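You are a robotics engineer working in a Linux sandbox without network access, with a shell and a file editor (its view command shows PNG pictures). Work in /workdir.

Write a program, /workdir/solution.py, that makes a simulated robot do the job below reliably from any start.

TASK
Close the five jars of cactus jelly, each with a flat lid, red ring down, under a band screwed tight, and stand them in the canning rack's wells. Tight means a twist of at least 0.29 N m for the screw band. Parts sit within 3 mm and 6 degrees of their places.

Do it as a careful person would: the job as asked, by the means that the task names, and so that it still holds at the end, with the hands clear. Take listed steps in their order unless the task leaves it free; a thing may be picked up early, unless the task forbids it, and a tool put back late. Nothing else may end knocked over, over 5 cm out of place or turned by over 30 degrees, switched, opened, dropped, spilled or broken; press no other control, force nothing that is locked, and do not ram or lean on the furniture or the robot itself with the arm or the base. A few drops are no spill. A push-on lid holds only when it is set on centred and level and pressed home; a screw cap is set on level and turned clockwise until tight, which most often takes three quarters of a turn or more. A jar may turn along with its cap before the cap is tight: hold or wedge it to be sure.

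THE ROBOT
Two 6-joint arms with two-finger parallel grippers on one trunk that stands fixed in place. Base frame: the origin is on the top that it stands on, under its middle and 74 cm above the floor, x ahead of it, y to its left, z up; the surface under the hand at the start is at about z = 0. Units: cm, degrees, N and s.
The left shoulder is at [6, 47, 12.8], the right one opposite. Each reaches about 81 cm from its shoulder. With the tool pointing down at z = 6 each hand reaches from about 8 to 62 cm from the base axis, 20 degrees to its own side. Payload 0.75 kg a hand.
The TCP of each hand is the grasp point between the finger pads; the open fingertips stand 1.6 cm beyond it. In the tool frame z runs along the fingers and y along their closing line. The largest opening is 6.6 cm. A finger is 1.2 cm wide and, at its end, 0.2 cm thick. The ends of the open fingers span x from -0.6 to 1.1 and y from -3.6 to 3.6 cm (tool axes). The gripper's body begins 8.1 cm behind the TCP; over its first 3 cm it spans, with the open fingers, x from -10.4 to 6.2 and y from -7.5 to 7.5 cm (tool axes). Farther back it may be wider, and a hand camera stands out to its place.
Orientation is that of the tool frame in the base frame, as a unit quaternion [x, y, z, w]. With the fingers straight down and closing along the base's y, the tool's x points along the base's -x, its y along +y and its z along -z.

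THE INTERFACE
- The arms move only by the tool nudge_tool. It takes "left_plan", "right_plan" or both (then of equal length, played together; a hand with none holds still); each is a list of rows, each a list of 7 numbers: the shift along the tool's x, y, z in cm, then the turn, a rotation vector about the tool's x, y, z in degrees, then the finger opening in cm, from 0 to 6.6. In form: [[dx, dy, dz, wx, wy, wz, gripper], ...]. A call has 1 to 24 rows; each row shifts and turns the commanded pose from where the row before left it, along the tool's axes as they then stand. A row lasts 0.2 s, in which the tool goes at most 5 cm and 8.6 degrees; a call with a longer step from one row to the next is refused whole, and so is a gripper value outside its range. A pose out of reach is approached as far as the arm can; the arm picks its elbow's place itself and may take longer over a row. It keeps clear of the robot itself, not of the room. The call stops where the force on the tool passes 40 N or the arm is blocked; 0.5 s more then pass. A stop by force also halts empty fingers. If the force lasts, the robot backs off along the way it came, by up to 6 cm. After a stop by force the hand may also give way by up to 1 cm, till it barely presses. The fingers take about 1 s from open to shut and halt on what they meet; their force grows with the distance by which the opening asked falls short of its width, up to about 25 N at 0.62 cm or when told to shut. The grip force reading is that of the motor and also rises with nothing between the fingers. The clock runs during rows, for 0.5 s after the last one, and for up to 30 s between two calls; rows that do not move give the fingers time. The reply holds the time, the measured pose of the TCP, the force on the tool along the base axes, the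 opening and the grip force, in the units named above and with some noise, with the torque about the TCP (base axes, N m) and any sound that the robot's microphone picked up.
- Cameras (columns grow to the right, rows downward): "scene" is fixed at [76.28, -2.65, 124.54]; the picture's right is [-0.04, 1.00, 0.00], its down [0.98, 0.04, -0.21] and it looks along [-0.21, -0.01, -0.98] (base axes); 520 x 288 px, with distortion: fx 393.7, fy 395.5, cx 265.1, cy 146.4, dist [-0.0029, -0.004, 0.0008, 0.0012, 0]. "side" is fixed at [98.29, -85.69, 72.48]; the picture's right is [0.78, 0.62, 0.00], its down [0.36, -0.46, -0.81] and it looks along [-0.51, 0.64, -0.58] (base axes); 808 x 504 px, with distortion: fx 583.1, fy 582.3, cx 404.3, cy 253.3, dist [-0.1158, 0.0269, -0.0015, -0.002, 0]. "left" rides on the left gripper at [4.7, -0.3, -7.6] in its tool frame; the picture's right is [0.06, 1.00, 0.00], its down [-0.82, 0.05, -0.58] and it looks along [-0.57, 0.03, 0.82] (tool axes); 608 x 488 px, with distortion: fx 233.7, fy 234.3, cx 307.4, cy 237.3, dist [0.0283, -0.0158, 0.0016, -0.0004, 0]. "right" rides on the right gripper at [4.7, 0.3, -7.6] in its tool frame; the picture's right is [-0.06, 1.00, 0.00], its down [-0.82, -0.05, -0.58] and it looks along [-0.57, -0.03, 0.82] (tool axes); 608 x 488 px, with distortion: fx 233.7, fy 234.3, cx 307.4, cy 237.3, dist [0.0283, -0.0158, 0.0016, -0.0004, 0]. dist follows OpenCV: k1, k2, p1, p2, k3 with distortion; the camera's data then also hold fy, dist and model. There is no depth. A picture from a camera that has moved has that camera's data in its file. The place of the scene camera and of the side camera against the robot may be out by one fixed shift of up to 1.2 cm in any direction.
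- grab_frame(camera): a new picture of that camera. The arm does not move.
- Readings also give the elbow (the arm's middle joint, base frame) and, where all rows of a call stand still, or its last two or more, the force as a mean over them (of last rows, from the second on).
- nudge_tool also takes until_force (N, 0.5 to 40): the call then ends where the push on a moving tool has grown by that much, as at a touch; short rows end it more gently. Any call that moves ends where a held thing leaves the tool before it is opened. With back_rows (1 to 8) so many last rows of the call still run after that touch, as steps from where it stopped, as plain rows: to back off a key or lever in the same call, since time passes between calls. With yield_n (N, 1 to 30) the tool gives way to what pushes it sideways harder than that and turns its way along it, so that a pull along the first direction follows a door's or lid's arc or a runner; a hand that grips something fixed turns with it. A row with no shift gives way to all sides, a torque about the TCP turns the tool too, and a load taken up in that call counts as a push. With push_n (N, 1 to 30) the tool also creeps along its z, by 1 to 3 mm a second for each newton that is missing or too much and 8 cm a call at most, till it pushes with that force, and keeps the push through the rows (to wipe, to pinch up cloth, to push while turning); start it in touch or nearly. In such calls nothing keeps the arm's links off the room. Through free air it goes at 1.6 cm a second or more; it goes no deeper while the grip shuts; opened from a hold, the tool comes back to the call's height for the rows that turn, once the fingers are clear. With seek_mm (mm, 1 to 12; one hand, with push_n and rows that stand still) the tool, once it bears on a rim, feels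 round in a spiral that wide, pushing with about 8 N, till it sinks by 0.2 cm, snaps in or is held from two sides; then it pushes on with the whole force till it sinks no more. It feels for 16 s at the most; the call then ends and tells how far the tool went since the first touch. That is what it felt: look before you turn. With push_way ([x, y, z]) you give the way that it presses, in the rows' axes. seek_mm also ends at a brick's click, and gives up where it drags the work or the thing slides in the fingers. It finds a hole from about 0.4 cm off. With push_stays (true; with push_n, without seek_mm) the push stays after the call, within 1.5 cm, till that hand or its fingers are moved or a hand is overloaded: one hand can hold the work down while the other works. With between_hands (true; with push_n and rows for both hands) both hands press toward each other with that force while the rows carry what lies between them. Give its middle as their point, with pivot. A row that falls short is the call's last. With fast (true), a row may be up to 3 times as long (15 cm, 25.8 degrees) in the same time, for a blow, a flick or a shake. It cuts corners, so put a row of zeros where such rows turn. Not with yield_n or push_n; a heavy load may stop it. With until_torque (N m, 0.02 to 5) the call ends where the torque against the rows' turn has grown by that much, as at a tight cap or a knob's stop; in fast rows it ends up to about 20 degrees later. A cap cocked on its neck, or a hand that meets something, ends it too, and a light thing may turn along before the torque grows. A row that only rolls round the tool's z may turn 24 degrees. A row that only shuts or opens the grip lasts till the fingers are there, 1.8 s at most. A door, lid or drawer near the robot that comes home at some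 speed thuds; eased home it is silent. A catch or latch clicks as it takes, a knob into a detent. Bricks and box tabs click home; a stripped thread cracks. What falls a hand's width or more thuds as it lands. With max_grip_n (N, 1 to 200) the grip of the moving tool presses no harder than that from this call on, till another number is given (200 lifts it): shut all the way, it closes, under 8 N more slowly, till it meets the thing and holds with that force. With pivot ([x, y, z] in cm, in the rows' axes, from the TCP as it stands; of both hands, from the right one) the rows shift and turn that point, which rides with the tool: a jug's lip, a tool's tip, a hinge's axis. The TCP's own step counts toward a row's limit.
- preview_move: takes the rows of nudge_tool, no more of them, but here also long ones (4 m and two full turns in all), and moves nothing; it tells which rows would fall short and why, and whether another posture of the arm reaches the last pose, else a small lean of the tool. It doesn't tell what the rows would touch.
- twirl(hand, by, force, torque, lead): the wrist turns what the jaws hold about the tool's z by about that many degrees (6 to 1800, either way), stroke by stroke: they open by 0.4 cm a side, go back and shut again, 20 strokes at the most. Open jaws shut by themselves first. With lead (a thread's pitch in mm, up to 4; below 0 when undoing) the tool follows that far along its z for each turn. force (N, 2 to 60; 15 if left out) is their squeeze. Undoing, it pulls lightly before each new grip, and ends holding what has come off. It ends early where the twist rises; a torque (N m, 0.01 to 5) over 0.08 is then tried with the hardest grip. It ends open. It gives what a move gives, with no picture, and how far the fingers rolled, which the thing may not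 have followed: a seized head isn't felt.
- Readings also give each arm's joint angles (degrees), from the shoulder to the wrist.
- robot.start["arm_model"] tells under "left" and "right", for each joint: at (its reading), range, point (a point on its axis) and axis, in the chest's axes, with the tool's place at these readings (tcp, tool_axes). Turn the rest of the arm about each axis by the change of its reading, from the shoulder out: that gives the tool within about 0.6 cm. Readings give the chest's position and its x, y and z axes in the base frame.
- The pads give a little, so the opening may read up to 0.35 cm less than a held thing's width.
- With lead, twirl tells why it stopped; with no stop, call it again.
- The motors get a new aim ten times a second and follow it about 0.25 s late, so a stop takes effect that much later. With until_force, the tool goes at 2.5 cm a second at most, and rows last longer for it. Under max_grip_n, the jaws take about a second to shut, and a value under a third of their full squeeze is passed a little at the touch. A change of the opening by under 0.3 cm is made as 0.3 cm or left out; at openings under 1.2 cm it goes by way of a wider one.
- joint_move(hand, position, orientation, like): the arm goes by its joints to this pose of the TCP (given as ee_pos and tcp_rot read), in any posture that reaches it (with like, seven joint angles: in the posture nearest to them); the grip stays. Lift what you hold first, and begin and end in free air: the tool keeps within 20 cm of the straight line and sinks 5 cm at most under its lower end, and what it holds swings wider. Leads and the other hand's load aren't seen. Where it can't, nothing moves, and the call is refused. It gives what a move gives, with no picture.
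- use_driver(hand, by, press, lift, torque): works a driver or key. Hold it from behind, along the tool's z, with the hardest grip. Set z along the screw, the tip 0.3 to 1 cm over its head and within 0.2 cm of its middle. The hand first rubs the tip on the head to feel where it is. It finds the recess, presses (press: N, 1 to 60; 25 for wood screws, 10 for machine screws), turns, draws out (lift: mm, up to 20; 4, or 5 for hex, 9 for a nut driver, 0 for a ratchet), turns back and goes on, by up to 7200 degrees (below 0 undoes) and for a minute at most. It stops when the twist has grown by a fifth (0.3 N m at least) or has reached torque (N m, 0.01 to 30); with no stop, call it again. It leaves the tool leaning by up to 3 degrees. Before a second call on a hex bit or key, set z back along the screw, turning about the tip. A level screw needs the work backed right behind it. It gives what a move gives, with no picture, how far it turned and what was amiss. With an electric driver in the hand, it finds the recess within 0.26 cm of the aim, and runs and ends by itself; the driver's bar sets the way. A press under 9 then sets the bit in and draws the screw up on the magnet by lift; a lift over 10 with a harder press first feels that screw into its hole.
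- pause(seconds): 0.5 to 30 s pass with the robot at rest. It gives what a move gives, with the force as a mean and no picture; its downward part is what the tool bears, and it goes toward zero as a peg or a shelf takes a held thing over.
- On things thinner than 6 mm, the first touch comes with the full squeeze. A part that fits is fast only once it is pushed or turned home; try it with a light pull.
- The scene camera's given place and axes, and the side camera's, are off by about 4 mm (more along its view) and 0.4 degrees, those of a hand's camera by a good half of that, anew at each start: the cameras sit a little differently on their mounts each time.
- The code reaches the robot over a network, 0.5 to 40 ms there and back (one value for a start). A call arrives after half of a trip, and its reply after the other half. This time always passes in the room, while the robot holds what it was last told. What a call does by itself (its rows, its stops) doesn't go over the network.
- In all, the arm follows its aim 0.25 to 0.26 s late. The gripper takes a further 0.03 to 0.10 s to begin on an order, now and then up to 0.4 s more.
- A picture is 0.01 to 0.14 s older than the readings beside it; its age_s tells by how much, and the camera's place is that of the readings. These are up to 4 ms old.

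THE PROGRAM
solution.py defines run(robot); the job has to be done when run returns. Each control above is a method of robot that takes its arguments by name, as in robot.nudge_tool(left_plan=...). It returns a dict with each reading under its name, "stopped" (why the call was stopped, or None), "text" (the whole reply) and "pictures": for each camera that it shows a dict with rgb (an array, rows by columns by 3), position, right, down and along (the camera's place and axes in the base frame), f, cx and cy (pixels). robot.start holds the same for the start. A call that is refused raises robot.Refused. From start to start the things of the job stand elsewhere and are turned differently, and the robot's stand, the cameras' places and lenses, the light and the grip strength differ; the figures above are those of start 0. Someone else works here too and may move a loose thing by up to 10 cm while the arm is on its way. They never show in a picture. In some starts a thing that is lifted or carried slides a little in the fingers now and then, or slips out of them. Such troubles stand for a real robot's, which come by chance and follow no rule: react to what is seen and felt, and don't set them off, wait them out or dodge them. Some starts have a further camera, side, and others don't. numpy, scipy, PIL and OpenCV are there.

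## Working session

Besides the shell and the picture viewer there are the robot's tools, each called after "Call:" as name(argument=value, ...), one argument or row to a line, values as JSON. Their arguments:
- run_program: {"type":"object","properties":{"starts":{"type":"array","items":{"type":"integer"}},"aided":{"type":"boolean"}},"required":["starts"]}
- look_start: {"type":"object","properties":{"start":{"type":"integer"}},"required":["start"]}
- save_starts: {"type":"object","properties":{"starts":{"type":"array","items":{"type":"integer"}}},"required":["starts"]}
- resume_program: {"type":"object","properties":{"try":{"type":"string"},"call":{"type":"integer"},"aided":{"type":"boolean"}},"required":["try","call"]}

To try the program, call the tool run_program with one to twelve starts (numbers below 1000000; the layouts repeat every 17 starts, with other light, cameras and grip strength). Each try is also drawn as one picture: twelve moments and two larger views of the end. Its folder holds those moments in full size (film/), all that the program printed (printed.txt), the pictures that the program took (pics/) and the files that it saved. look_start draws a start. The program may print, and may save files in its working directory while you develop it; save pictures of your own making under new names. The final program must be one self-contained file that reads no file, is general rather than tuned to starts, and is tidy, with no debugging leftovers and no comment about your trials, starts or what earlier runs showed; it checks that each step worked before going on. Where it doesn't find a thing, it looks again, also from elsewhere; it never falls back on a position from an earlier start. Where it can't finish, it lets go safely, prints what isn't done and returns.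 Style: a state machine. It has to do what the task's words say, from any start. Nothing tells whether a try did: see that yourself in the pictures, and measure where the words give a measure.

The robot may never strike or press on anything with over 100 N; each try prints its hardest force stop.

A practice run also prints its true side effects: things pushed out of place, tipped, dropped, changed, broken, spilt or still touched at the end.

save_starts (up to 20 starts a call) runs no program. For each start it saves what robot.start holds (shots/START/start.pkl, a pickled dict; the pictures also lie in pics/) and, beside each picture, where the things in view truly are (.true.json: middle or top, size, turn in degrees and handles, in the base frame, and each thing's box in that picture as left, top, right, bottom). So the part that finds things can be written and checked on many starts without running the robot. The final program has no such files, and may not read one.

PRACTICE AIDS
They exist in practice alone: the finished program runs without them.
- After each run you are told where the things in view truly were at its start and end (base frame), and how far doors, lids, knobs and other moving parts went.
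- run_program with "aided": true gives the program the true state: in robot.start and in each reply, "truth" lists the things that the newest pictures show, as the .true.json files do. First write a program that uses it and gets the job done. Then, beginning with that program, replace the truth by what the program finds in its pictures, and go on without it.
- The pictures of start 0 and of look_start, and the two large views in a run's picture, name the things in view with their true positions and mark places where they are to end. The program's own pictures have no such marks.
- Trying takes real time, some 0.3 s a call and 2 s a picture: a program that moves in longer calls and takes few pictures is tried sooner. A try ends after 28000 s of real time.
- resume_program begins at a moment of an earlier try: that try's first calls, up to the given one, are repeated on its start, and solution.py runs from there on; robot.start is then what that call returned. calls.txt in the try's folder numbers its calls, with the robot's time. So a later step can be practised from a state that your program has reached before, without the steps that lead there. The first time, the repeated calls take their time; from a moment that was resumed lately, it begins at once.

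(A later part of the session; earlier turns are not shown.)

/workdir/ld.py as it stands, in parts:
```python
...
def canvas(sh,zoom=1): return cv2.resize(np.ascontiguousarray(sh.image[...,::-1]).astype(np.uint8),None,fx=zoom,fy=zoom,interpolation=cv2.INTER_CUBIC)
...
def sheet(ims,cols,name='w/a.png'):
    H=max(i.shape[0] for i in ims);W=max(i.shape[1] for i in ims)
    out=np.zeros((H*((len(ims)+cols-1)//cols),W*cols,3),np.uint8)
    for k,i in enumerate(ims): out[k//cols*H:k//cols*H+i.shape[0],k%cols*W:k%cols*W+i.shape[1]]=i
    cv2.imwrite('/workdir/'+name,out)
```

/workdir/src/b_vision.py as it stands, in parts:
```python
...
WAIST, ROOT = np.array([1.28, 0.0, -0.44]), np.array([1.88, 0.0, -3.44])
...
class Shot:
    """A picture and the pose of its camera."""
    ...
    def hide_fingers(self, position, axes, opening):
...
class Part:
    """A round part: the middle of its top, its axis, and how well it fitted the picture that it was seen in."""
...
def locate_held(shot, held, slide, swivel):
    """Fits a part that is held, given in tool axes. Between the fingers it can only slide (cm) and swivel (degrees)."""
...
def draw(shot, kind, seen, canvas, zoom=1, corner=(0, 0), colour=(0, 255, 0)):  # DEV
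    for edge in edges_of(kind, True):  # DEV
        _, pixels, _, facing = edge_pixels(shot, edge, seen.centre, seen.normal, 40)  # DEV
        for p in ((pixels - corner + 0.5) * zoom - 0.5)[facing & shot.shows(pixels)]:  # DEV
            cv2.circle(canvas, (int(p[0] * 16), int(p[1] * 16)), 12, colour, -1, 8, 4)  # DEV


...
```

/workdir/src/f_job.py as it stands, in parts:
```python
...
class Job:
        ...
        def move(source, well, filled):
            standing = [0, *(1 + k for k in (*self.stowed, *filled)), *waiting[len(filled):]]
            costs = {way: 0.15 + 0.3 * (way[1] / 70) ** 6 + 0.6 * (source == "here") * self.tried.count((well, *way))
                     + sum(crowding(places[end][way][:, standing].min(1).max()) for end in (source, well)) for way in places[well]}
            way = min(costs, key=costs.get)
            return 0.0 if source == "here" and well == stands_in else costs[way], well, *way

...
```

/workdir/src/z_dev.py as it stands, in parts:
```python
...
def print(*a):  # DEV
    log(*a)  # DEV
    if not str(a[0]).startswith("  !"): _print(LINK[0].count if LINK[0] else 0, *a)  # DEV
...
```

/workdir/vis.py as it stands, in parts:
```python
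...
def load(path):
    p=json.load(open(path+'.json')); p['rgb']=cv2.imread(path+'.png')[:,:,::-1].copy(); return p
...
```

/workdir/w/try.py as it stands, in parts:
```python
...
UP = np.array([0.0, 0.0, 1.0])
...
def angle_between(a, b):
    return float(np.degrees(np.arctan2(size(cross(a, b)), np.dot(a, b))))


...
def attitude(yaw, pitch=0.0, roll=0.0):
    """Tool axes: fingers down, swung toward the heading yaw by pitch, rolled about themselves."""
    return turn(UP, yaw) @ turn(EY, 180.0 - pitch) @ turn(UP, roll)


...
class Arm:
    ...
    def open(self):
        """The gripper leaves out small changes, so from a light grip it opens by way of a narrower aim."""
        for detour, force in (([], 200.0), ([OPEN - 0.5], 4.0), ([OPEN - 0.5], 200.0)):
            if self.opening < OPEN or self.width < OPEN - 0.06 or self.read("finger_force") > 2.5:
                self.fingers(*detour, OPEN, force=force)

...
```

View /workdir/w/a.png

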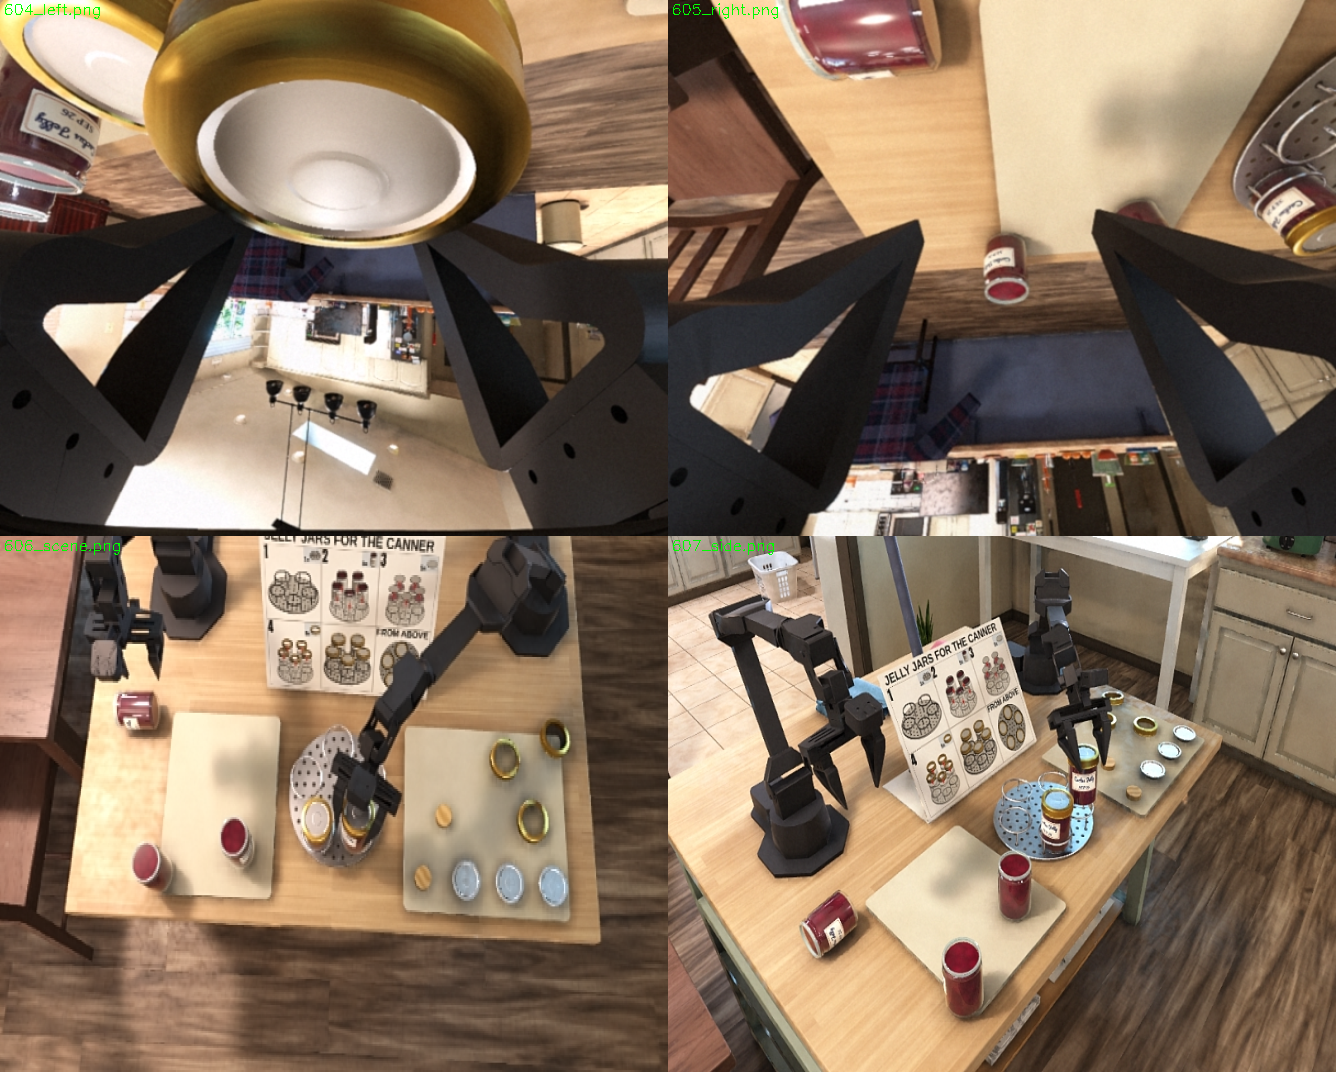

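```bash
cd /workdir; sed -n 1,60p src/b_vision.py; grep -n "^def \|^class \|    def " src/b_vision.py; awk '/^def locate_held/,/^def round_things/' src/b_vision.py; sed -n 575,612p src/f_job.py; cat ld.py
```

```text
# ---------------------------------------------------------------- pictures

GREY, RED, GOLD, JELLY = range(4)
ALL, NEAR, FAR, WALL, FOOT = 0, 1, -1, 2, 3

# Radius and height of each kind of part.
BULK = {"lid": (3.36, 0.3), "band": (3.7, 1.65), "jar": (3.4, 9.6), "closed jar": (3.7, 10.02), "lying jar": (3.4, 9.6),
        "lying closed jar": (3.5, 10.02), "puck": (1.8, 1.3), "plate": (12.3, 0.8), "well": (3.95, 3.85), "arm's foot": (7.5, 17.0)}

# The edges of each part, from the middle of its top: radius, height, rounding (of a wall: its length),
# the side of the part that shows it, channel, sign of the outward step.
EDGES = {
    "lid": [(3.36, -0.03, 0.0, ALL, GREY, 0), (2.86, 0.0, 0.0, ALL, GREY, 0), (2.57, -0.08, 0.0, ALL, GREY, 0),
            (1.22, -0.08, 0.0, ALL, GREY, 0), (0.97, -0.06, 0.0, ALL, GREY, 0)],
    "band": [(2.81, 0.0, 0.0, ALL, GREY, 0), (2.80, -0.05, 0.0, NEAR, GOLD, 1),
             (3.29, -0.17, 0.30, FAR, GOLD, -1), (3.53, -1.42, 0.10, NEAR, GOLD, -1)],
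    "jar": [(2.82, 0.0, 0.0, NEAR, RED, -1), (2.83, -0.70, 0.0, FAR, RED, -1),
            (3.20, -0.54, 0.0, NEAR, GREY, 0), (3.20, 0.0, 0.0, FAR, GREY, 0)],
    "lying jar": [(3.05, -2.4, 6.2, WALL, JELLY, -1), (3.05, -8.85, 0.0, FOOT, JELLY, -1), (2.85, -0.7, 0.0, NEAR, JELLY, 0),
                  (3.2, -0.54, 0.0, NEAR, GREY, 0), (3.2, 0.0, 0.0, NEAR, GREY, 0)],
    "closed jar": [(3.55, -1.65, 0.0, NEAR, GOLD, 0), (3.29, -0.30, 0.30, NEAR, GOLD, 0), (3.55, -0.4, 1.0, WALL, GOLD, -1)],
    "lying closed jar": [(3.05, -2.8, 6.2, WALL, JELLY, -1), (3.05, -9.27, 0.0, FOOT, JELLY, -1), (3.55, -1.65, 0.0, NEAR, GOLD, 0),
                         (3.5, -0.1, 0.0, NEAR, GOLD, 0), (3.55, -0.3, 1.2, WALL, GOLD, -1)],
    "jar's foot": [(2.95, 0.0, 0.0, ALL, GREY, 0)],
    "well": [(3.75, 0.0, 0.18, ALL, GREY, 0), (3.75, 0.0, -0.18, ALL, GREY, 0)],
}
# The edges that a jar shows from the side, counted from its foot.
FLANK = [(3.41, 6.0, 5.0, WALL, GREY, 0), (3.1, 6.0, 5.0, WALL, GREY, 0), (3.1, 6.0, 5.0, WALL, RED, -1),
         (3.1, 0.75, 0.0, NEAR, GREY, 0), (3.1, 0.75, 0.0, NEAR, RED, -1), (2.7, 0.7, 0.7, NEAR, GREY, 0)]

PLATE_RADIUS = 10.2

# A finger in the tool frame, y counted outward from its pad.
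TIP_Z, TIP_FRONT, TIP_BACK, TIP_THICK = 1.56, -0.09, 0.88, 0.21
FRONT_EDGE, BACK_EDGE = np.array([-1.09, 0.30, -3.0]), np.array([0.30, 0.64, -1.5])
PAD, HEEL = np.array([0.4, 0.0, TIP_Z]), np.array([TIP_BACK, 0.0, TIP_Z])
# The open fingertips are too close for a jar, but the fingers' back edges spread: here they fit its neck, and its band.
WAIST, ROOT = np.array([1.28, 0.0, -0.44]), np.array([1.88, 0.0, -3.44])
BLADE = np.array([1.44, 0.0, -1.25])  # and here its body, when it lies


def jelly_share(colours):
    """Even behind the glass's reflections, jelly is less green than wood, board or label."""
    r, g, b = np.moveaxis(colours, -1, 0)
    return np.clip((r + b - 2 * g) / (r + b + 2 * g + 60) / 0.1 - 0.2, 0, 1)


class Shot:
    """A picture and the pose of its camera."""

    def __init__(self, picture):
        self.image = np.asarray(picture["rgb"], np.float32)
        self.origin = np.array(picture["position"], float)
        u, _, v = np.linalg.svd(np.array([picture["right"], picture["down"], picture["along"]], float))
        self.axes = u @ v
        self.focal = np.array([picture["f"], picture.get("fy", picture["f"])], float)
        self.middle = np.array([picture["cx"], picture["cy"]], float)
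        self.dist = np.array(picture.get("dist", [0.0] * 5), float)
44:def jelly_share(colours):
50:class Shot:
53:    def __init__(self, picture):
65:    def copy(self):
71:    def move(self, shift, rotation):
75:    def project(self, points):
85:    def ray(self, pixels):
90:    def depth(self, point):
94:    def pick(layer, pixels, mode=cv2.INTER_LINEAR):
99:    def shows(self, pixels):
102:    def colours(self, points):
106:    def slopes(self, channel, blur):
123:    def edge_strength(self, pixels, outward, channel, sign, blur):
134:    def hide(self, points, margin=0):
141:    def hide_ahead(self, points, margin):
147:    def hide_fingers(self, position, axes, opening):
158:def best_along(strength, steps):
168:def finger_edges(opening):
178:def plate_edges(feet):
186:def camera_error(shot, points, ways, spans, most_roll=0.0):
188:    def seen(points, error):
203:        def misfit(x):
210:class Part:
213:    def __init__(self, kind, centre, normal=UP, quality=0.0, shown=0.0):
218:    def lean(self):
222:    def foot(self):
226:    def middle(self):
229:    def moved(self, shift, rotation):
232:    def outline(self):
237:    def distance(self, points):
244:def beyond(excess):
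249:def edges_of(kind, from_side=False):
254:def edge_points(shot, edge, centre, normal, count):
273:def edge_pixels(shot, edge, centre, normal, count):
281:def agreement(shot, edges, drawn, place, blur):
292:def slide_search(shot, edges, centre, normal, reach, deep):
311:def locate_held(shot, held, slide, swivel):
329:def find_edges(shot, edges, centre, normal, span):
342:def locate(shot, kind, centre, normal=UP, reach=1.0, deep=0.5, lean=3.0, from_side=False):
369:def locate_tilted(shot, part):
371:    def merit(fit):
382:def draw(shot, kind, seen, canvas, zoom=1, corner=(0, 0), colour=(0, 255, 0)):  # DEV
389:def ground_plan(shot, height, reach, scale=5):
399:def round_things(shot, height, reach, most=14):
419:def colour_shares(shot, centre, normal, radii):
def locate_held(shot, held, slide, swivel):
    """Fits a part that is held, given in tool axes. Between the fingers it can only slide (cm) and swivel (degrees)."""
    (p, r), edges, pivot = shot.tool, edges_of(held.kind, True), PAD if held.kind == "band" else WAIST
    if held.kind != "band":
        held = held.moved(-EY * (held.centre + held.normal * ((pivot - held.centre) @ held.normal))[1], np.eye(3))
    sideways = unit(cross(EY, held.normal))
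    for axis, span, far in ((EY, swivel, slide), (sideways, swivel / 3, 0.45), (EY, swivel / 2, slide / 2), (sideways, 4, 0.15)):
        slides, trials = box((-far, far), (0, 0), (-far, far), 0.15), []
        for angle in 2.0 * np.arange(-(span // 2), span // 2 + 1):
            part = held.moved(pivot - turn(axis, angle) @ pivot, turn(axis, angle))
            drawn = [edge_pixels(shot, edge, p + r @ part.centre, r @ part.normal, int(10 * edge[0]) + 4) for edge in edges]
            score = agreement(shot, edges, drawn, lambda points, _: shot.project(points + slides @ r.T), 2.2)
            score = score - 0.02 * np.linalg.norm(slides, axis=1) - 0.001 * abs(angle)
            trials.append((score.max(), part.moved(slides[score.argmax()], np.eye(3))))
        held = max(trials, key=lambda trial: trial[0])[1]
    return locate(shot, held.kind, p + r @ held.centre, r @ held.normal, 0.0, 0.1, 2.0, True).moved(-r.T @ p, r.T)


def find_edges(shot, edges, centre, normal, span):
    """Points of the part's edges in view: place, outward way in the picture, the real edge's offset, its strength."""
    steps, found, whole = np.arange(-span - 0.5, span + 0.6, 0.5), [], 0
    for edge in edges:
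        points, pixels, outward, facing = edge_pixels(shot, edge, centre, normal, int(26 * edge[0]) + 4)
        strength = shot.edge_strength(pixels[:, None] + steps[:, None] * outward[:, None], outward, *edge[4:], 0.8)
        found.append(np.column_stack([points, outward, *best_along(strength, steps)])[facing & shot.shows(pixels)])
        whole += facing.sum()
    shot.edge_ids = np.concatenate([[i] * len(f) for i, f in enumerate(found)])  # DEV
    found = np.vstack(found)
    return found[:, :3], found[:, 3:5], found[:, 5], found[:, 6], len(found) / max(whole, 1)


def locate(shot, kind, centre, normal=UP, reach=1.0, deep=0.5, lean=3.0, from_side=False):
    """Fits a part near a guess; reach, deep (cm) and lean (degrees) tell how far off the guess may be."""
    edges, centre, normal = edges_of(kind, from_side), np.array(centre, float), unit(np.array(normal, float))
    if shot.depth(centre) < 4:
        return Part(kind, centre, normal)
    guess, sight, tips, slack = centre, unit(centre - shot.origin), spokes(normal, 4)[:2], max(deep, 0.05)
    while reach > 0.12:
        centre = slide_search(shot, edges, centre, normal, reach, deep)
        reach, deep = reach / 4, deep / 2
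    prior = np.vstack([np.r_[0.4 * sight / slack, 0, 0], np.eye(5)[3:] * 1.5 / lean, np.eye(5)[:3] * 0.3])
    for span in (2.5, 2.5, 2.0, 1.5, 1.5):
        points, outward, offset, strength, shown = find_edges(shot, edges, centre, normal, span)
        if np.sum(strength > 1.2) < 15:
            return Part(kind, centre, normal, 0.0, shown)
        pixels = shot.project(points)
        moves = np.sum((shot.project(points + 0.01 * np.eye(3)[:, None]) - pixels) * outward, 2).T / 0.01
        arms = (points - centre) * RADIAN
        rows = np.c_[moves, (arms @ normal)[:, None] * (moves @ tips.T) - (arms @ tips.T) * (moves @ normal)[:, None]]
        drift = np.r_[prior[:3] @ np.r_[guess - centre, -(tips @ normal) / RADIAN], 0, 0, 0]
        sure, x = np.where(strength > 1.2, np.abs(strength) / (np.abs(strength) + 3), 0), np.zeros(5)
        for scale in np.array([4, 2, 1, 1, 1]) * span / 4:
            weighted = rows.T * sure / (1 + ((rows @ x - offset) / scale) ** 2)
            x = np.linalg.solve(weighted @ rows + prior.T @ prior, weighted @ offset + prior.T @ drift)
        centre, normal = centre + x[:3], unit(normal + RADIAN * x[3:] @ tips)
    return Part(kind, centre, normal, np.mean((sure > 0) & (np.abs(rows @ x - offset) < 0.7)), shown)


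def locate_tilted(shot, part):
    """A part that has fitted poorly may lie at a slant."""
    def merit(fit):
        return fit.quality * min(fit.shown + 0.4, 1) + 0.05 * (fit is part)

    best = part
    for slant, count, enough in ((15, 6, 0.58), (30, 9, 0.4)):
        if best.quality < enough:
            normals = [turn(axis, slant) @ part.normal for axis in spokes(part.normal, count)]
            best = max([best, *(locate(shot, part.kind, part.centre, normal, 0.8, 1.2, 12.0) for normal in normals)], key=merit)
    return best


def draw(shot, kind, seen, canvas, zoom=1, corner=(0, 0), colour=(0, 255, 0)):  # DEV
    for edge in edges_of(kind, True):  # DEV
        _, pixels, _, facing = edge_pixels(shot, edge, seen.centre, seen.normal, 40)  # DEV
        for p in ((pixels - corner + 0.5) * zoom - 0.5)[facing & shot.shows(pixels)]:  # DEV
            cv2.circle(canvas, (int(p[0] * 16), int(p[1] * 16)), 12, colour, -1, 8, 4)  # DEV


def ground_plan(shot, height, reach, scale=5):
    """The picture laid out on a level plane round the camera's foot: the plane's points and their pixels."""
    steps = np.arange(-reach, reach, 1 / scale)
    x, y = np.meshgrid(steps + shot.origin[0], steps + shot.origin[1], indexing="ij")
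    points = np.dstack([x, y, np.full_like(x, height)])
    pixels = shot.project(points)
    pixels[unit(points - shot.origin) @ shot.axes[2] < 0.52] = -10
    return points, pixels


def round_things(shot, height, reach, most=14):
        if kind != "closed jar" and self.measure_hold(arm, arm.look()):
            r = self.carrying_attitude(arm, spot)
        arm.put(arm.held.centre, top(r) + 0.6 * UP, r, step=0.8, exact=0.2)
        arm.put(arm.held.centre, top(r) + (0.1 - 0.09 * arm.load) * UP, step=0.25, learn=False)
        self.leave(arm, spot)
        return Part(kind, spot + BULK[kind][1] * UP)

    def leave(self, arm, spot=None):
        """Lets go of what has been set down, and takes the fingers off it the way they came."""
        held, load, ahead = arm.held, arm.load, unit(cross(arm.aim[1][:, 1], UP))
        if load:
            arm.load = 0.0
            arm.shift(0.1 * UP, learn=False)
        arm.let_go(2.0 if held.kind == "band" else OPEN)
        if held.kind == "closed jar":
            arm.shift(0.2 * ahead + 0.2 * UP, step=0.3, exact=0.2)
        if held.kind == "lid":
            arm.shift(-min(0.4, arm.pose[0][2] + arm.pose[1][2] @ HEEL - self.room.floor(arm.pose[0])) * UP, step=0.3, learn=False)
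        arm.shift(1.5 * (ahead if held.kind == "lid" else UP), step=0.5, learn=False)
        arm.shift((3.8 if held.kind == "closed jar" else 3.2) * UP, step=0.9)
        self.check_release(arm, held, load, spot)

    def check_release(self, arm, held, load, spot):
        """Shutting the fingers a little shows whether they have come away empty."""
        if held.kind != "band" and arm.fingers(5.6, force=LID_SQUEEZE) > 5.9:
            arm.held, arm.load = held, load
            if load:
                arm.fingers(5.0)
            raise Trouble(f"the {held.kind} has stayed in the fingers")
        if load:
            self.place_work(spot)
            arm.open()

    def put_aside(self):
        self.room.learn(self.set_down(self.make_way_for(self.left), self.free_spot(self.left)))
        return self.next_step

    # ------------------------------------------------------------ the open jar
from lib import *; import builtins; print=builtins.print
import glob,json,os
def folder(run): return '/workdir/runs/'+run if os.path.isdir('/workdir/runs/'+run) else sorted(glob.glob('/workdir/runs/%s*'%run))[0]
def job_of(run,call=None):
    d=folder(run); calls=sorted(int(f.split('_')[-1][:-4]) for f in glob.glob(d+'/state_*.pkl'))
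    return pickle.load(open(d+'/state_%d.pkl'%(calls[-1] if call is None else call),'rb'))[0]
def shots_of(run,job=None,want=None):
    """count -> shot"""
    d=folder(run); out={}
    pics=[f for f in sorted(glob.glob(d+'/pics/*.png'),key=lambda f:int(os.path.basename(f).split('_')[0])) if not os.path.basename(f).startswith('000_')]
    grabs=[int(l.split()[0]) for l in open(d+'/calls.txt') if 'grab_frame' in l][-len(pics):]
    by=dict(zip([g-int(os.environ.get("OFF",0)) for g in grabs],pics))
    for count,hand,origin,axes,tool,q,width,focal,middle,dist,held in pickle.load(open(d+'/shots.pkl','rb')):
        if count not in by or want and not want(count,held): continue
        f=by[count]; assert hand in f,(f,hand)
        sh=Shot(dict(rgb=cv2.imread(f)[...,::-1],position=origin,right=axes[0],down=axes[1],along=axes[2],f=focal[0],fy=focal[1],cx=middle[0],cy=middle[1],dist=dist))
        sh.tool,sh.q,sh.hand,sh.width,sh.file=tool,q,hand,width,f; sh.held=held and Part(*held)
        sh.hide_fingers(*tool,width)
        if job: getattr(job,hand).place(sh)
        out[count]=sh
    return out
def canvas(sh,zoom=1): return cv2.resize(np.ascontiguousarray(sh.image[...,::-1]).astype(np.uint8),None,fx=zoom,fy=zoom,interpolation=cv2.INTER_CUBIC)
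def dots(im,sh,pts,zoom=1,col=(0,255,0)):
    for p in (sh.project(pts)+.5)*zoom-.5:
        if np.abs(p).max()<5000: cv2.circle(im,(int(p[0]*16),int(p[1]*16)),20,col,-1,8,4)
def sheet(ims,cols,name='w/a.png'):
    H=max(i.shape[0] for i in ims);W=max(i.shape[1] for i in ims)
    out=np.zeros((H*((len(ims)+cols-1)//cols),W*cols,3),np.uint8)
    for k,i in enumerate(ims): out[k//cols*H:k//cols*H+i.shape[0],k%cols*W:k%cols*W+i.shape[1]]=i
    cv2.imwrite('/workdir/'+name,out)
```

```bash
cd /workdir; grep -l "something is in the way above" runs/*/printed.txt; echo; for f in runs/1[01]*/printed.txt runs/12*/printed.txt runs/09*/printed.txt; do grep -h "Trouble" $f; done | sed 's/^[0-9]* //; s/row [0-9]*/row N/' | sort | uniq -c | sort -rn | head -40
```

```text
runs/091_start183/printed.txt
runs/093_start208/printed.txt
runs/114_start258/printed.txt
runs/126_start272/printed.txt
runs/126_start276/printed.txt

     34 Trouble: the fingers have missed the lid
     30 Trouble: the jar in work is not seen
     26 Trouble: the jar is not where it was
     23 Trouble: the closed jar has stayed in the fingers
     23 Trouble: stopped in row N (left hand): the held thing left the tool
     22 Trouble: stopped in row N (right hand): the held thing left the tool
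     21 Trouble: the jar in work is not found
     21 Trouble: stopped in row N (left hand): the force on the tool passed its limit at 40 N (the readings are from after the stop)
     20 Trouble: no hand has room at the fallen jar
     19 Trouble: the right hand has no room to take the next part
     13 Trouble: the closed jar is not where it was
     12 Trouble: the fingers have pushed the lying jar along
     11 Trouble: the fingers had no room round the lying jar
      8 Trouble: the fingers have missed the band's wall
      8 Trouble: the fingers had no room round the fallen jar
      8 Trouble: the closed jar stands askew
      8 Trouble: no further jar is seen
      8 Trouble: a part is missing
      5 Trouble: the lid is not where it was
      5 Trouble: the lid does not sit in the fingers as it should
      5 Trouble: something is in the way above the ring
      4 Trouble: the left hand has no room to take the next part
      3 Trouble: there is no free way for the right arm
      2 Trouble: there is no free way for the left arm
      2 Trouble: the jar has stayed in the fingers
      2 Trouble: the fallen jar is not where it was
      2 Trouble: the band is not where it was
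      2 Trouble: stopped in row N (left hand): the force on the tool passed its limit at 42 N (the readings are from after the stop)
      1 Trouble: the right camera gets no view of [59. -4.  4.]
      1 Trouble: the right camera gets no view of [ 65. -12.   4.]
      1 Trouble: the rack has been moved
      1 Trouble: stopped in row N (left hand): the force on the tool passed its limit at 91 N (the readings are from after the stop)
      1 Trouble: stopped in row N (left hand): the force on the tool passed its limit at 50 N (the readings are from after the stop)
      1 Trouble: stopped in row N (left hand): the force on the tool passed its limit at 44 N (the readings are from after the stop)
      1 Trouble: stopped in row N (left hand): the force on the tool passed its limit at 43 N (the readings are from after the stop)
      1 Trouble: stopped in row N (left hand): the arm was blocked (hand on something outside)
```

```bash
cd /workdir; cat > w/h272.py <<'E'
from ld import *
j=json.load(open('runs/127_start272/pics/604_left.json')); j['rgb']=cv2.imread('runs/127_start272/pics/604_left.png')[...,::-1]
sh=Shot(j); p=np.array([55.69,-0.53,16.37]); r=Rotation.from_quat([0.181,0.902,-0.101,0.377]).as_matrix()
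sh.move(-r.T@p,r.T); sh.hide_fingers(np.zeros(3),np.eye(3),6.11); sh.tool=(np.zeros(3),np.eye(3))
print('pitch',angle_between(r[:,2],-UP), 'cam',sh.origin)
n=attitude(0,44)[2]; nominal=Part('closed jar',ROOT+1.7*n,n); print('nominal',nominal.centre,nominal.normal)
ims=[]
im=canvas(sh,1.3); draw(sh,'band',nominal,im,1.3); ims.append(im)
for kind in ('closed jar','band'):
    for sl,sw in ((0.6,6),(1.5,36)):
        f=locate_held(sh,Part(kind,nominal.centre,nominal.normal),sl,sw)
        print(kind,sl,f.centre,f.normal,'moved',r@(f.centre-nominal.centre),angle_between(f.normal,n),f.quality,f.shown, 'foot',r@(f.centre-10.02*f.normal-nominal.foot))
        if sl>1: im=canvas(sh,1.3); draw(sh,kind,f,im,1.3); ims.append(im)
sheet(ims,2)
E
PYTHONPATH=. python w/h272.py; sed -n 558,577p src/f_job.py; for r in 091_start183 093_start208; do grep -B14 -A8 "something is in the way above" runs/$r/log.txt | cut -c1-210; echo; done
```

```text
        if not self.loose("jar"):
            return self.look_for_jars
        if self.left.held and self.left.held.kind == "band":
            return self.put_aside
        for band in self.bands_near(self.station):
            if not self.left.held:
                return partial(self.take_band, band, self.put_aside)
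        crowded = any(apart(lid.centre, self.station) < 14 for lid in self.loose("lid"))
        return self.take_lid if crowded and not self.left.held else self.take_jar

    def set_down(self, arm, spot):
        """Stands what an arm holds on a spot and takes the hand away. Gives the part as it then stands."""
        def top(r):
            return spot - UP * ((np.vstack([arm.held.outline(), FINGER]) - arm.held.centre) @ r[2]).min()

        kind, r = arm.held.kind, self.carrying_attitude(arm, spot)
        arm.travel(arm.held.centre, top(r) + 3 * UP, r)
        if kind != "closed jar" and self.measure_hold(arm, arm.look()):
            r = self.carrying_attitude(arm, spot)
        arm.put(arm.held.centre, top(r) + 0.6 * UP, r, step=0.8, exact=0.2)
986 top band [40.    9.16 11.16] lean 0.2 q 0.76 1.00 | true [39.7, 9.0, 10.2] d [0.3  0.16 0.13] tilt 0
986 == inspect_closed_jar t 1516 real 2530
988 work shows band off 0.06 rise 0.39 lean 0.3
988 top band [39.96  9.12 11.19] lean 0.3 q 0.75 1.00 | true [39.7, 9.0, 10.2] d [0.25 0.12 0.16] tilt 0
988 plan [('0.95', 4, 'r', 54)]
988 == take_closed_jar t 1518 real 2534
991 well 4 [ 57.33 -17.74   3.65] moved [0.09 0.15 0.  ] [ 0.    0.   -0.15] {4: 0.59}
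995 closed [-0.14 -0.12 -0.09] q 0.74 0.90
1000 closed [-0.02 -0.01  0.02] q 0.73 0.74
1004 at [ 0.02 -0.04 -0.03] [1.  0.9 2.9]
1006 == stow t 1545 real 2570
1006   ! little room right 0.35
1016 probe [ 0.1 -0.   0. ] foot [ 0.72 -0.01  0.13] F [-8.8 -5.8  8.4] 6.26
1020 probe [ 0.6 -0.   0. ] foot [1.04 0.85 0.62] F [-8.6 -3.4 12.1] 6.26
1020 Trouble: something is in the way above the ring
1020 == regroup t 1570 real 2656
1021 == bring_jar t 1573 real 2665
1021   ! tight route right -0.08
1032 == next_step t 1598 real 2724
1032 == inspect_closed_jar t 1598 real 2724
1035 work shows band off 0.80 rise 0.35 lean 0.8
1035 top band [ 52.52 -34.07  10.95] lean 0.8 q 0.82 1.00 | true [52.5, -33.9, 10.2] d [ 0.04 -0.17 -0.08] tilt 0
1035 plan [('0.33', 4, 'r', 32)]

1174 top band [38.91 10.69 11.12] lean 1.0 q 0.69 1.00 | true [39.3, 10.8, 10.2] d [-0.37 -0.12  0.09] tilt 0
1174 == inspect_closed_jar t 1779 real 2647
1176 work shows band off 0.01 rise 0.44 lean 1.7
1176 top band [38.92 10.68 11.14] lean 1.7 q 0.65 1.00 | true [39.3, 10.8, 10.2] d [-0.35 -0.13  0.11] tilt 0
1176 plan [('0.57', 2, 'l', 44)]
1176 == take_closed_jar t 1781 real 2652
1178 well 2 [39.61 -8.78  3.65] moved [-0.01  0.    0.  ] [ 0.    0.   -0.03] {2: 0.61}
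1181 closed [-0.11  0.09  0.07] q 0.64 0.98
1184 closed [-0.07  0.07 -0.01] q 0.61 0.54
1191 at [-0.03  0.03 -0.08] [ 0.  -0.9  3.1]
1193 == stow t 1805 real 2677
1193   ! little room left 0.53
1193 route 12.2 False 4 0.30
1200 probe [ 0.02 -0.1   0.  ] foot [ 0.68 -1.26  1.42] F [1.2 1.1 6.8] 6.17
1200 Trouble: something is in the way above the ring
1200 == regroup t 1823 real 2722
1201 == bring_jar t 1826 real 2729
1201 route 12.2 False 4 0.30
1203   ! stop 1203 ['left_ee_pos: [41.87, -13.56, 17.27]', 'left_contact_force: [-8.0, 12.3, -7.6]', 'left_gripper_width: 6.17', 'left_elbow: [21.2, 25.0, 27.6]', "left joints allow a turn about the tool's z of
1203 Trouble: stopped in row 5 (left hand): the force on the tool passed its limit at 40 N (the readings are from after the stop)
1203 == regroup t 1832 real 2744
1204 == bring_jar t 1834 real 2749
1204 route 6.2 True 9 0.09
Traceback (most recent call last):
  File "/workdir/w/h272.py", line 1, in <module>
    from ld import *
  File "/workdir/ld.py", line 1, in <module>
    from lib import *; import builtins; print=builtins.print
    ^^^^^^^^^^^^^^^^^
  File "/workdir/lib.py", line 2, in <module>
    for _f in sorted(glob.glob('/workdir/src/*.py')): exec(compile(open(_f).read(),_f,'exec'))
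                                                      ~~~~^^^^^^^^^^^^^^^^^^^^^^^^^^^^^^^^^^^^
  File "/workdir/src/a_base.py", line 6, in <module>
    import cv2
ModuleNotFoundError: No module named 'cv2'
```

View /workdir/w/a.png

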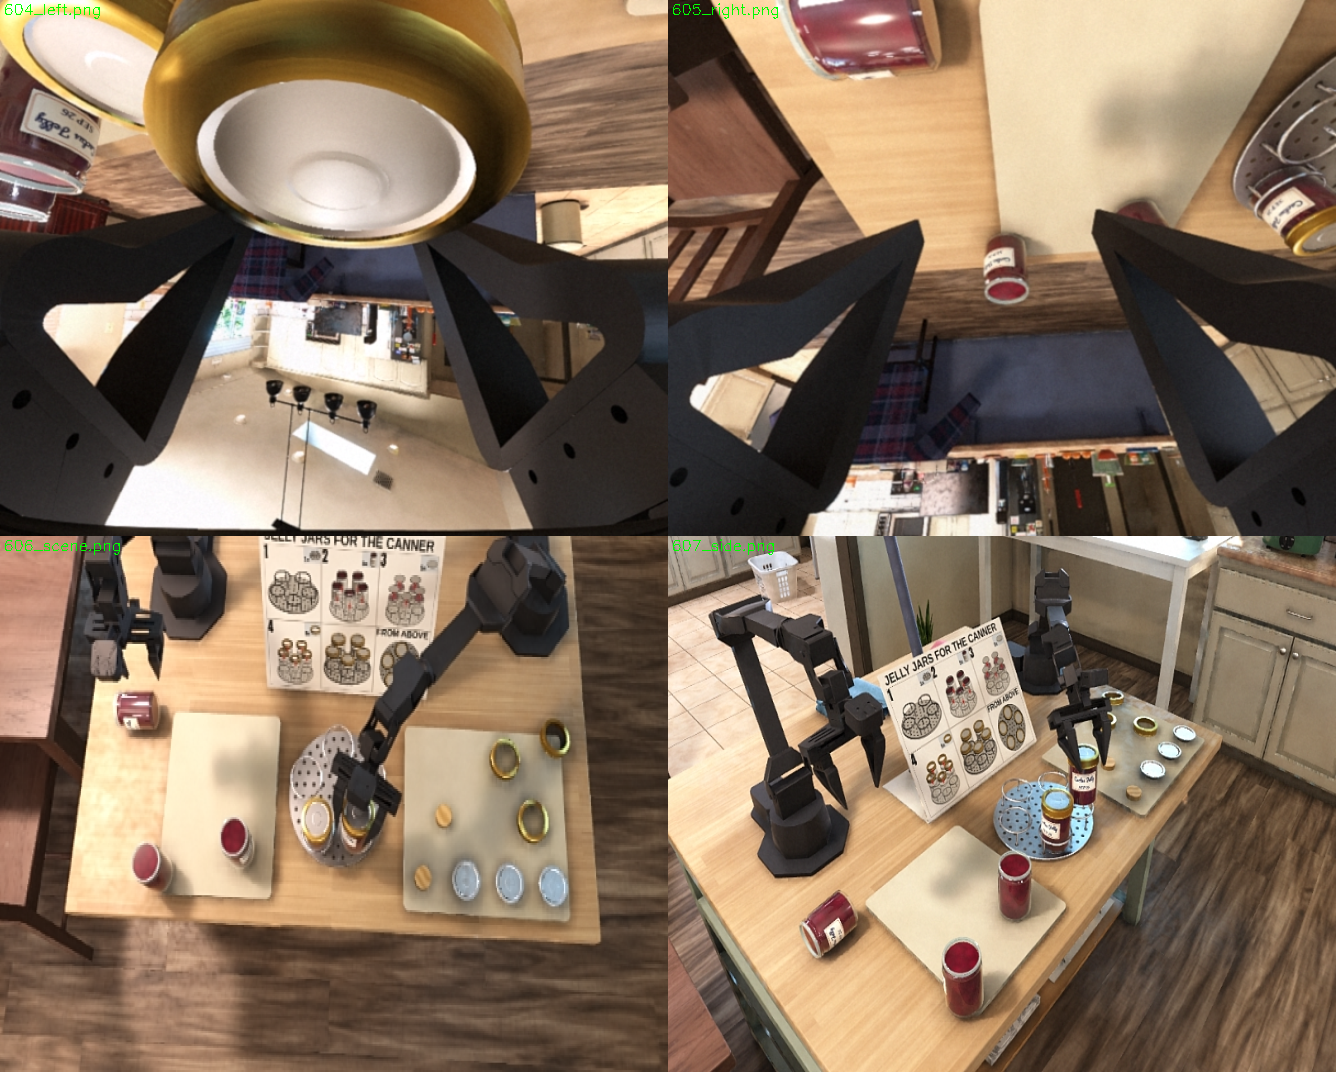

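```bash
cd /workdir; PYTHONPATH=/workdir:$PYTHONPATH python w/h272.py
```

```text
pitch 45.97741249374584 cam [ 4.63 -0.35 -7.52]
nominal [ 0.7   0.   -4.66] [-0.69  0.   -0.72]
closed jar 0.6 [-0.52  0.16 -4.56] [-0.73  0.04 -0.69] moved [ 0.92 -0.19  0.8 ] 3.3735272417999256 0.19791666666666666 0.3254237288135593 foot [ 0.35 -0.35  0.82]
closed jar 1.5 [ 1.99 -0.52 -3.58] [-0.16 -0.22 -0.96] moved [-0.35 -0.49 -1.66] 36.8571487016349 0.0 0.8837209302325582 foot [ 5.63 -0.59  0.42]
band 0.6 [ 1.76 -0.51 -4.23] [-0.69  0.01 -0.72] moved [-0.62 -0.34 -1.04] 0.5848677294901187 0.2413793103448276 0.3118279569892473 foot [-0.64 -0.44 -1.04]
band 1.5 [-0.54 -0.55 -2.08] [-0.72  0.03 -0.69] moved [ 2.25 -1.64 -0.88] 2.9346262046817175 0.19696969696969696 0.6804123711340206 foot [ 1.75 -1.75 -0.86]
```

View /workdir/w/a.png

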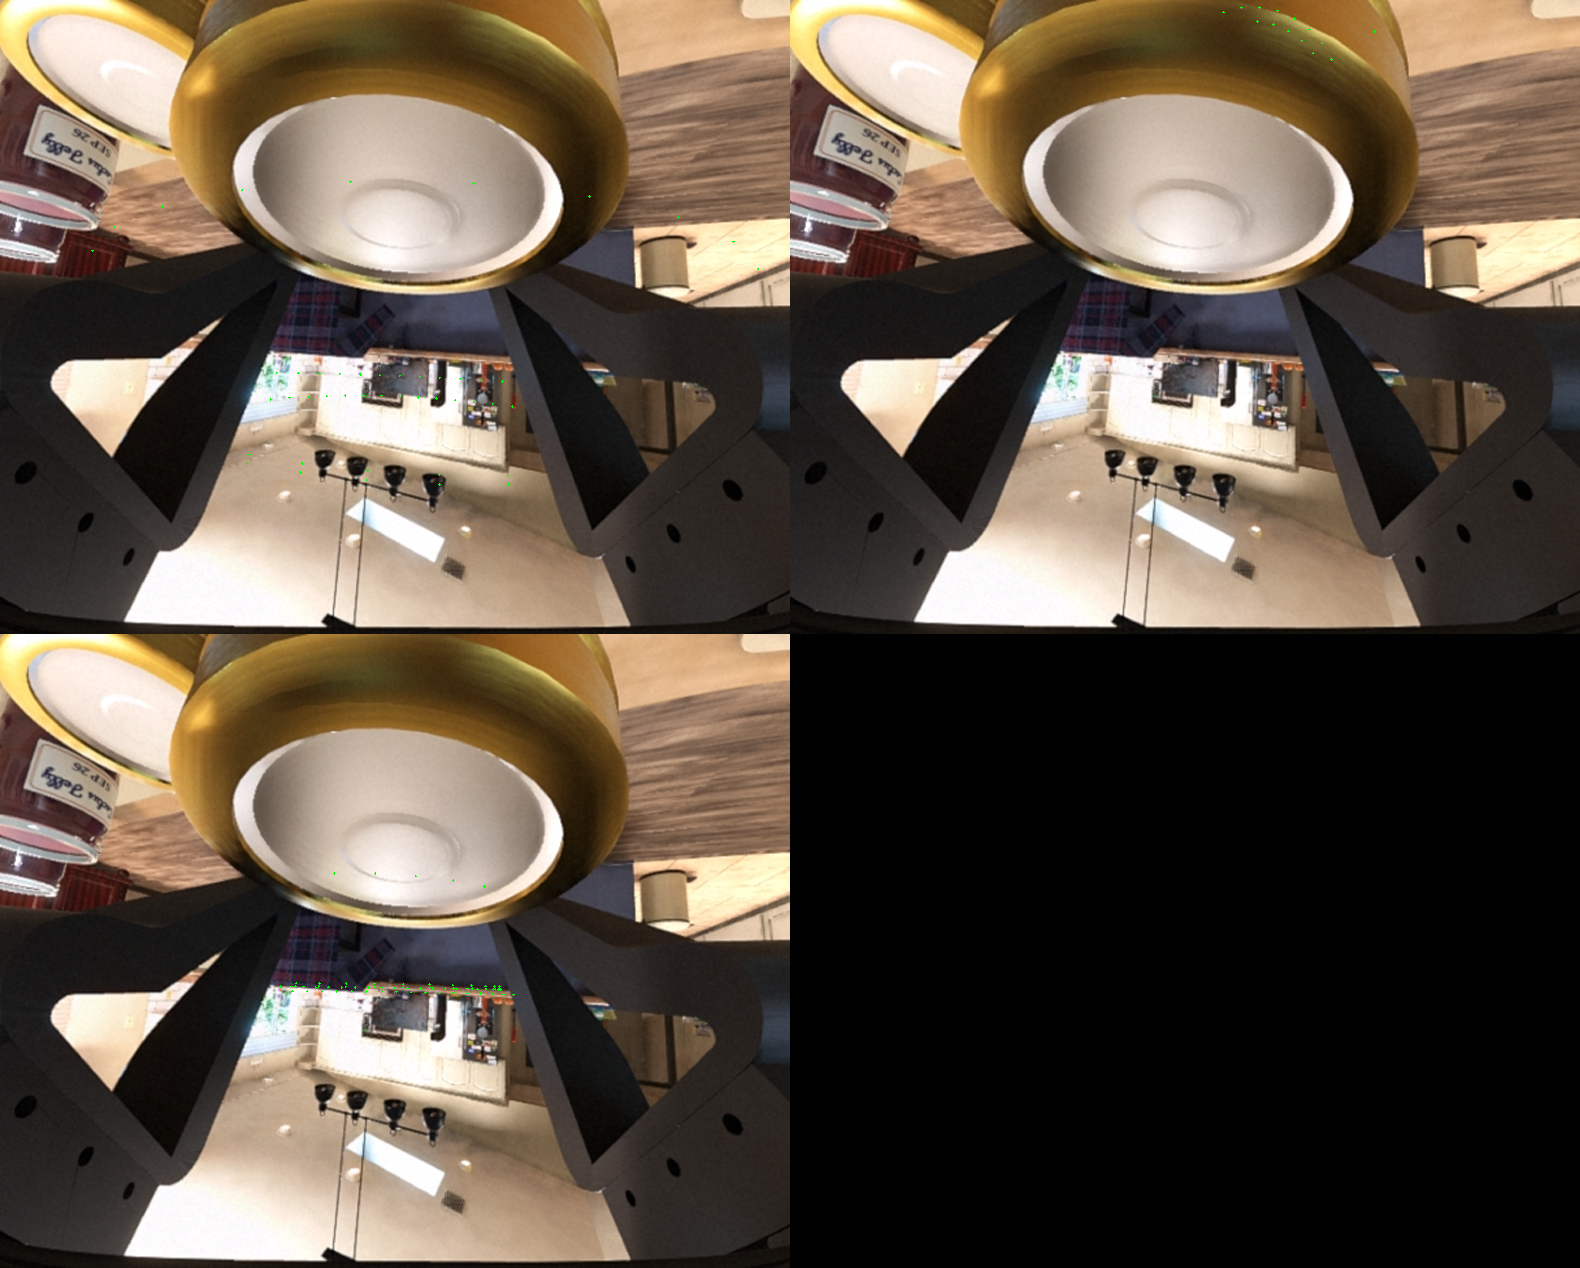

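```bash
cd /workdir; python - <<'E'
import cv2,glob,numpy as np
fs=sorted([f for f in glob.glob('runs/126_start272/pics/*_scene.png') if int(f.split('/')[-1].split('_')[0])>600])
ims=[]
for f in fs:
    im=cv2.resize(cv2.imread(f)[85:205,205:365],None,fx=2,fy=2,interpolation=cv2.INTER_CUBIC); cv2.putText(im,f.split('/')[-1][:3],(3,14),0,0.5,(0,255,0),1); ims.append(im)
while len(ims)%5: ims.append(ims[0]*0)
cv2.imwrite('w/a.png',np.vstack([np.hstack(ims[i:i+5]) for i in range(0,len(ims),5)]))
E
```

```text
(no output)
```

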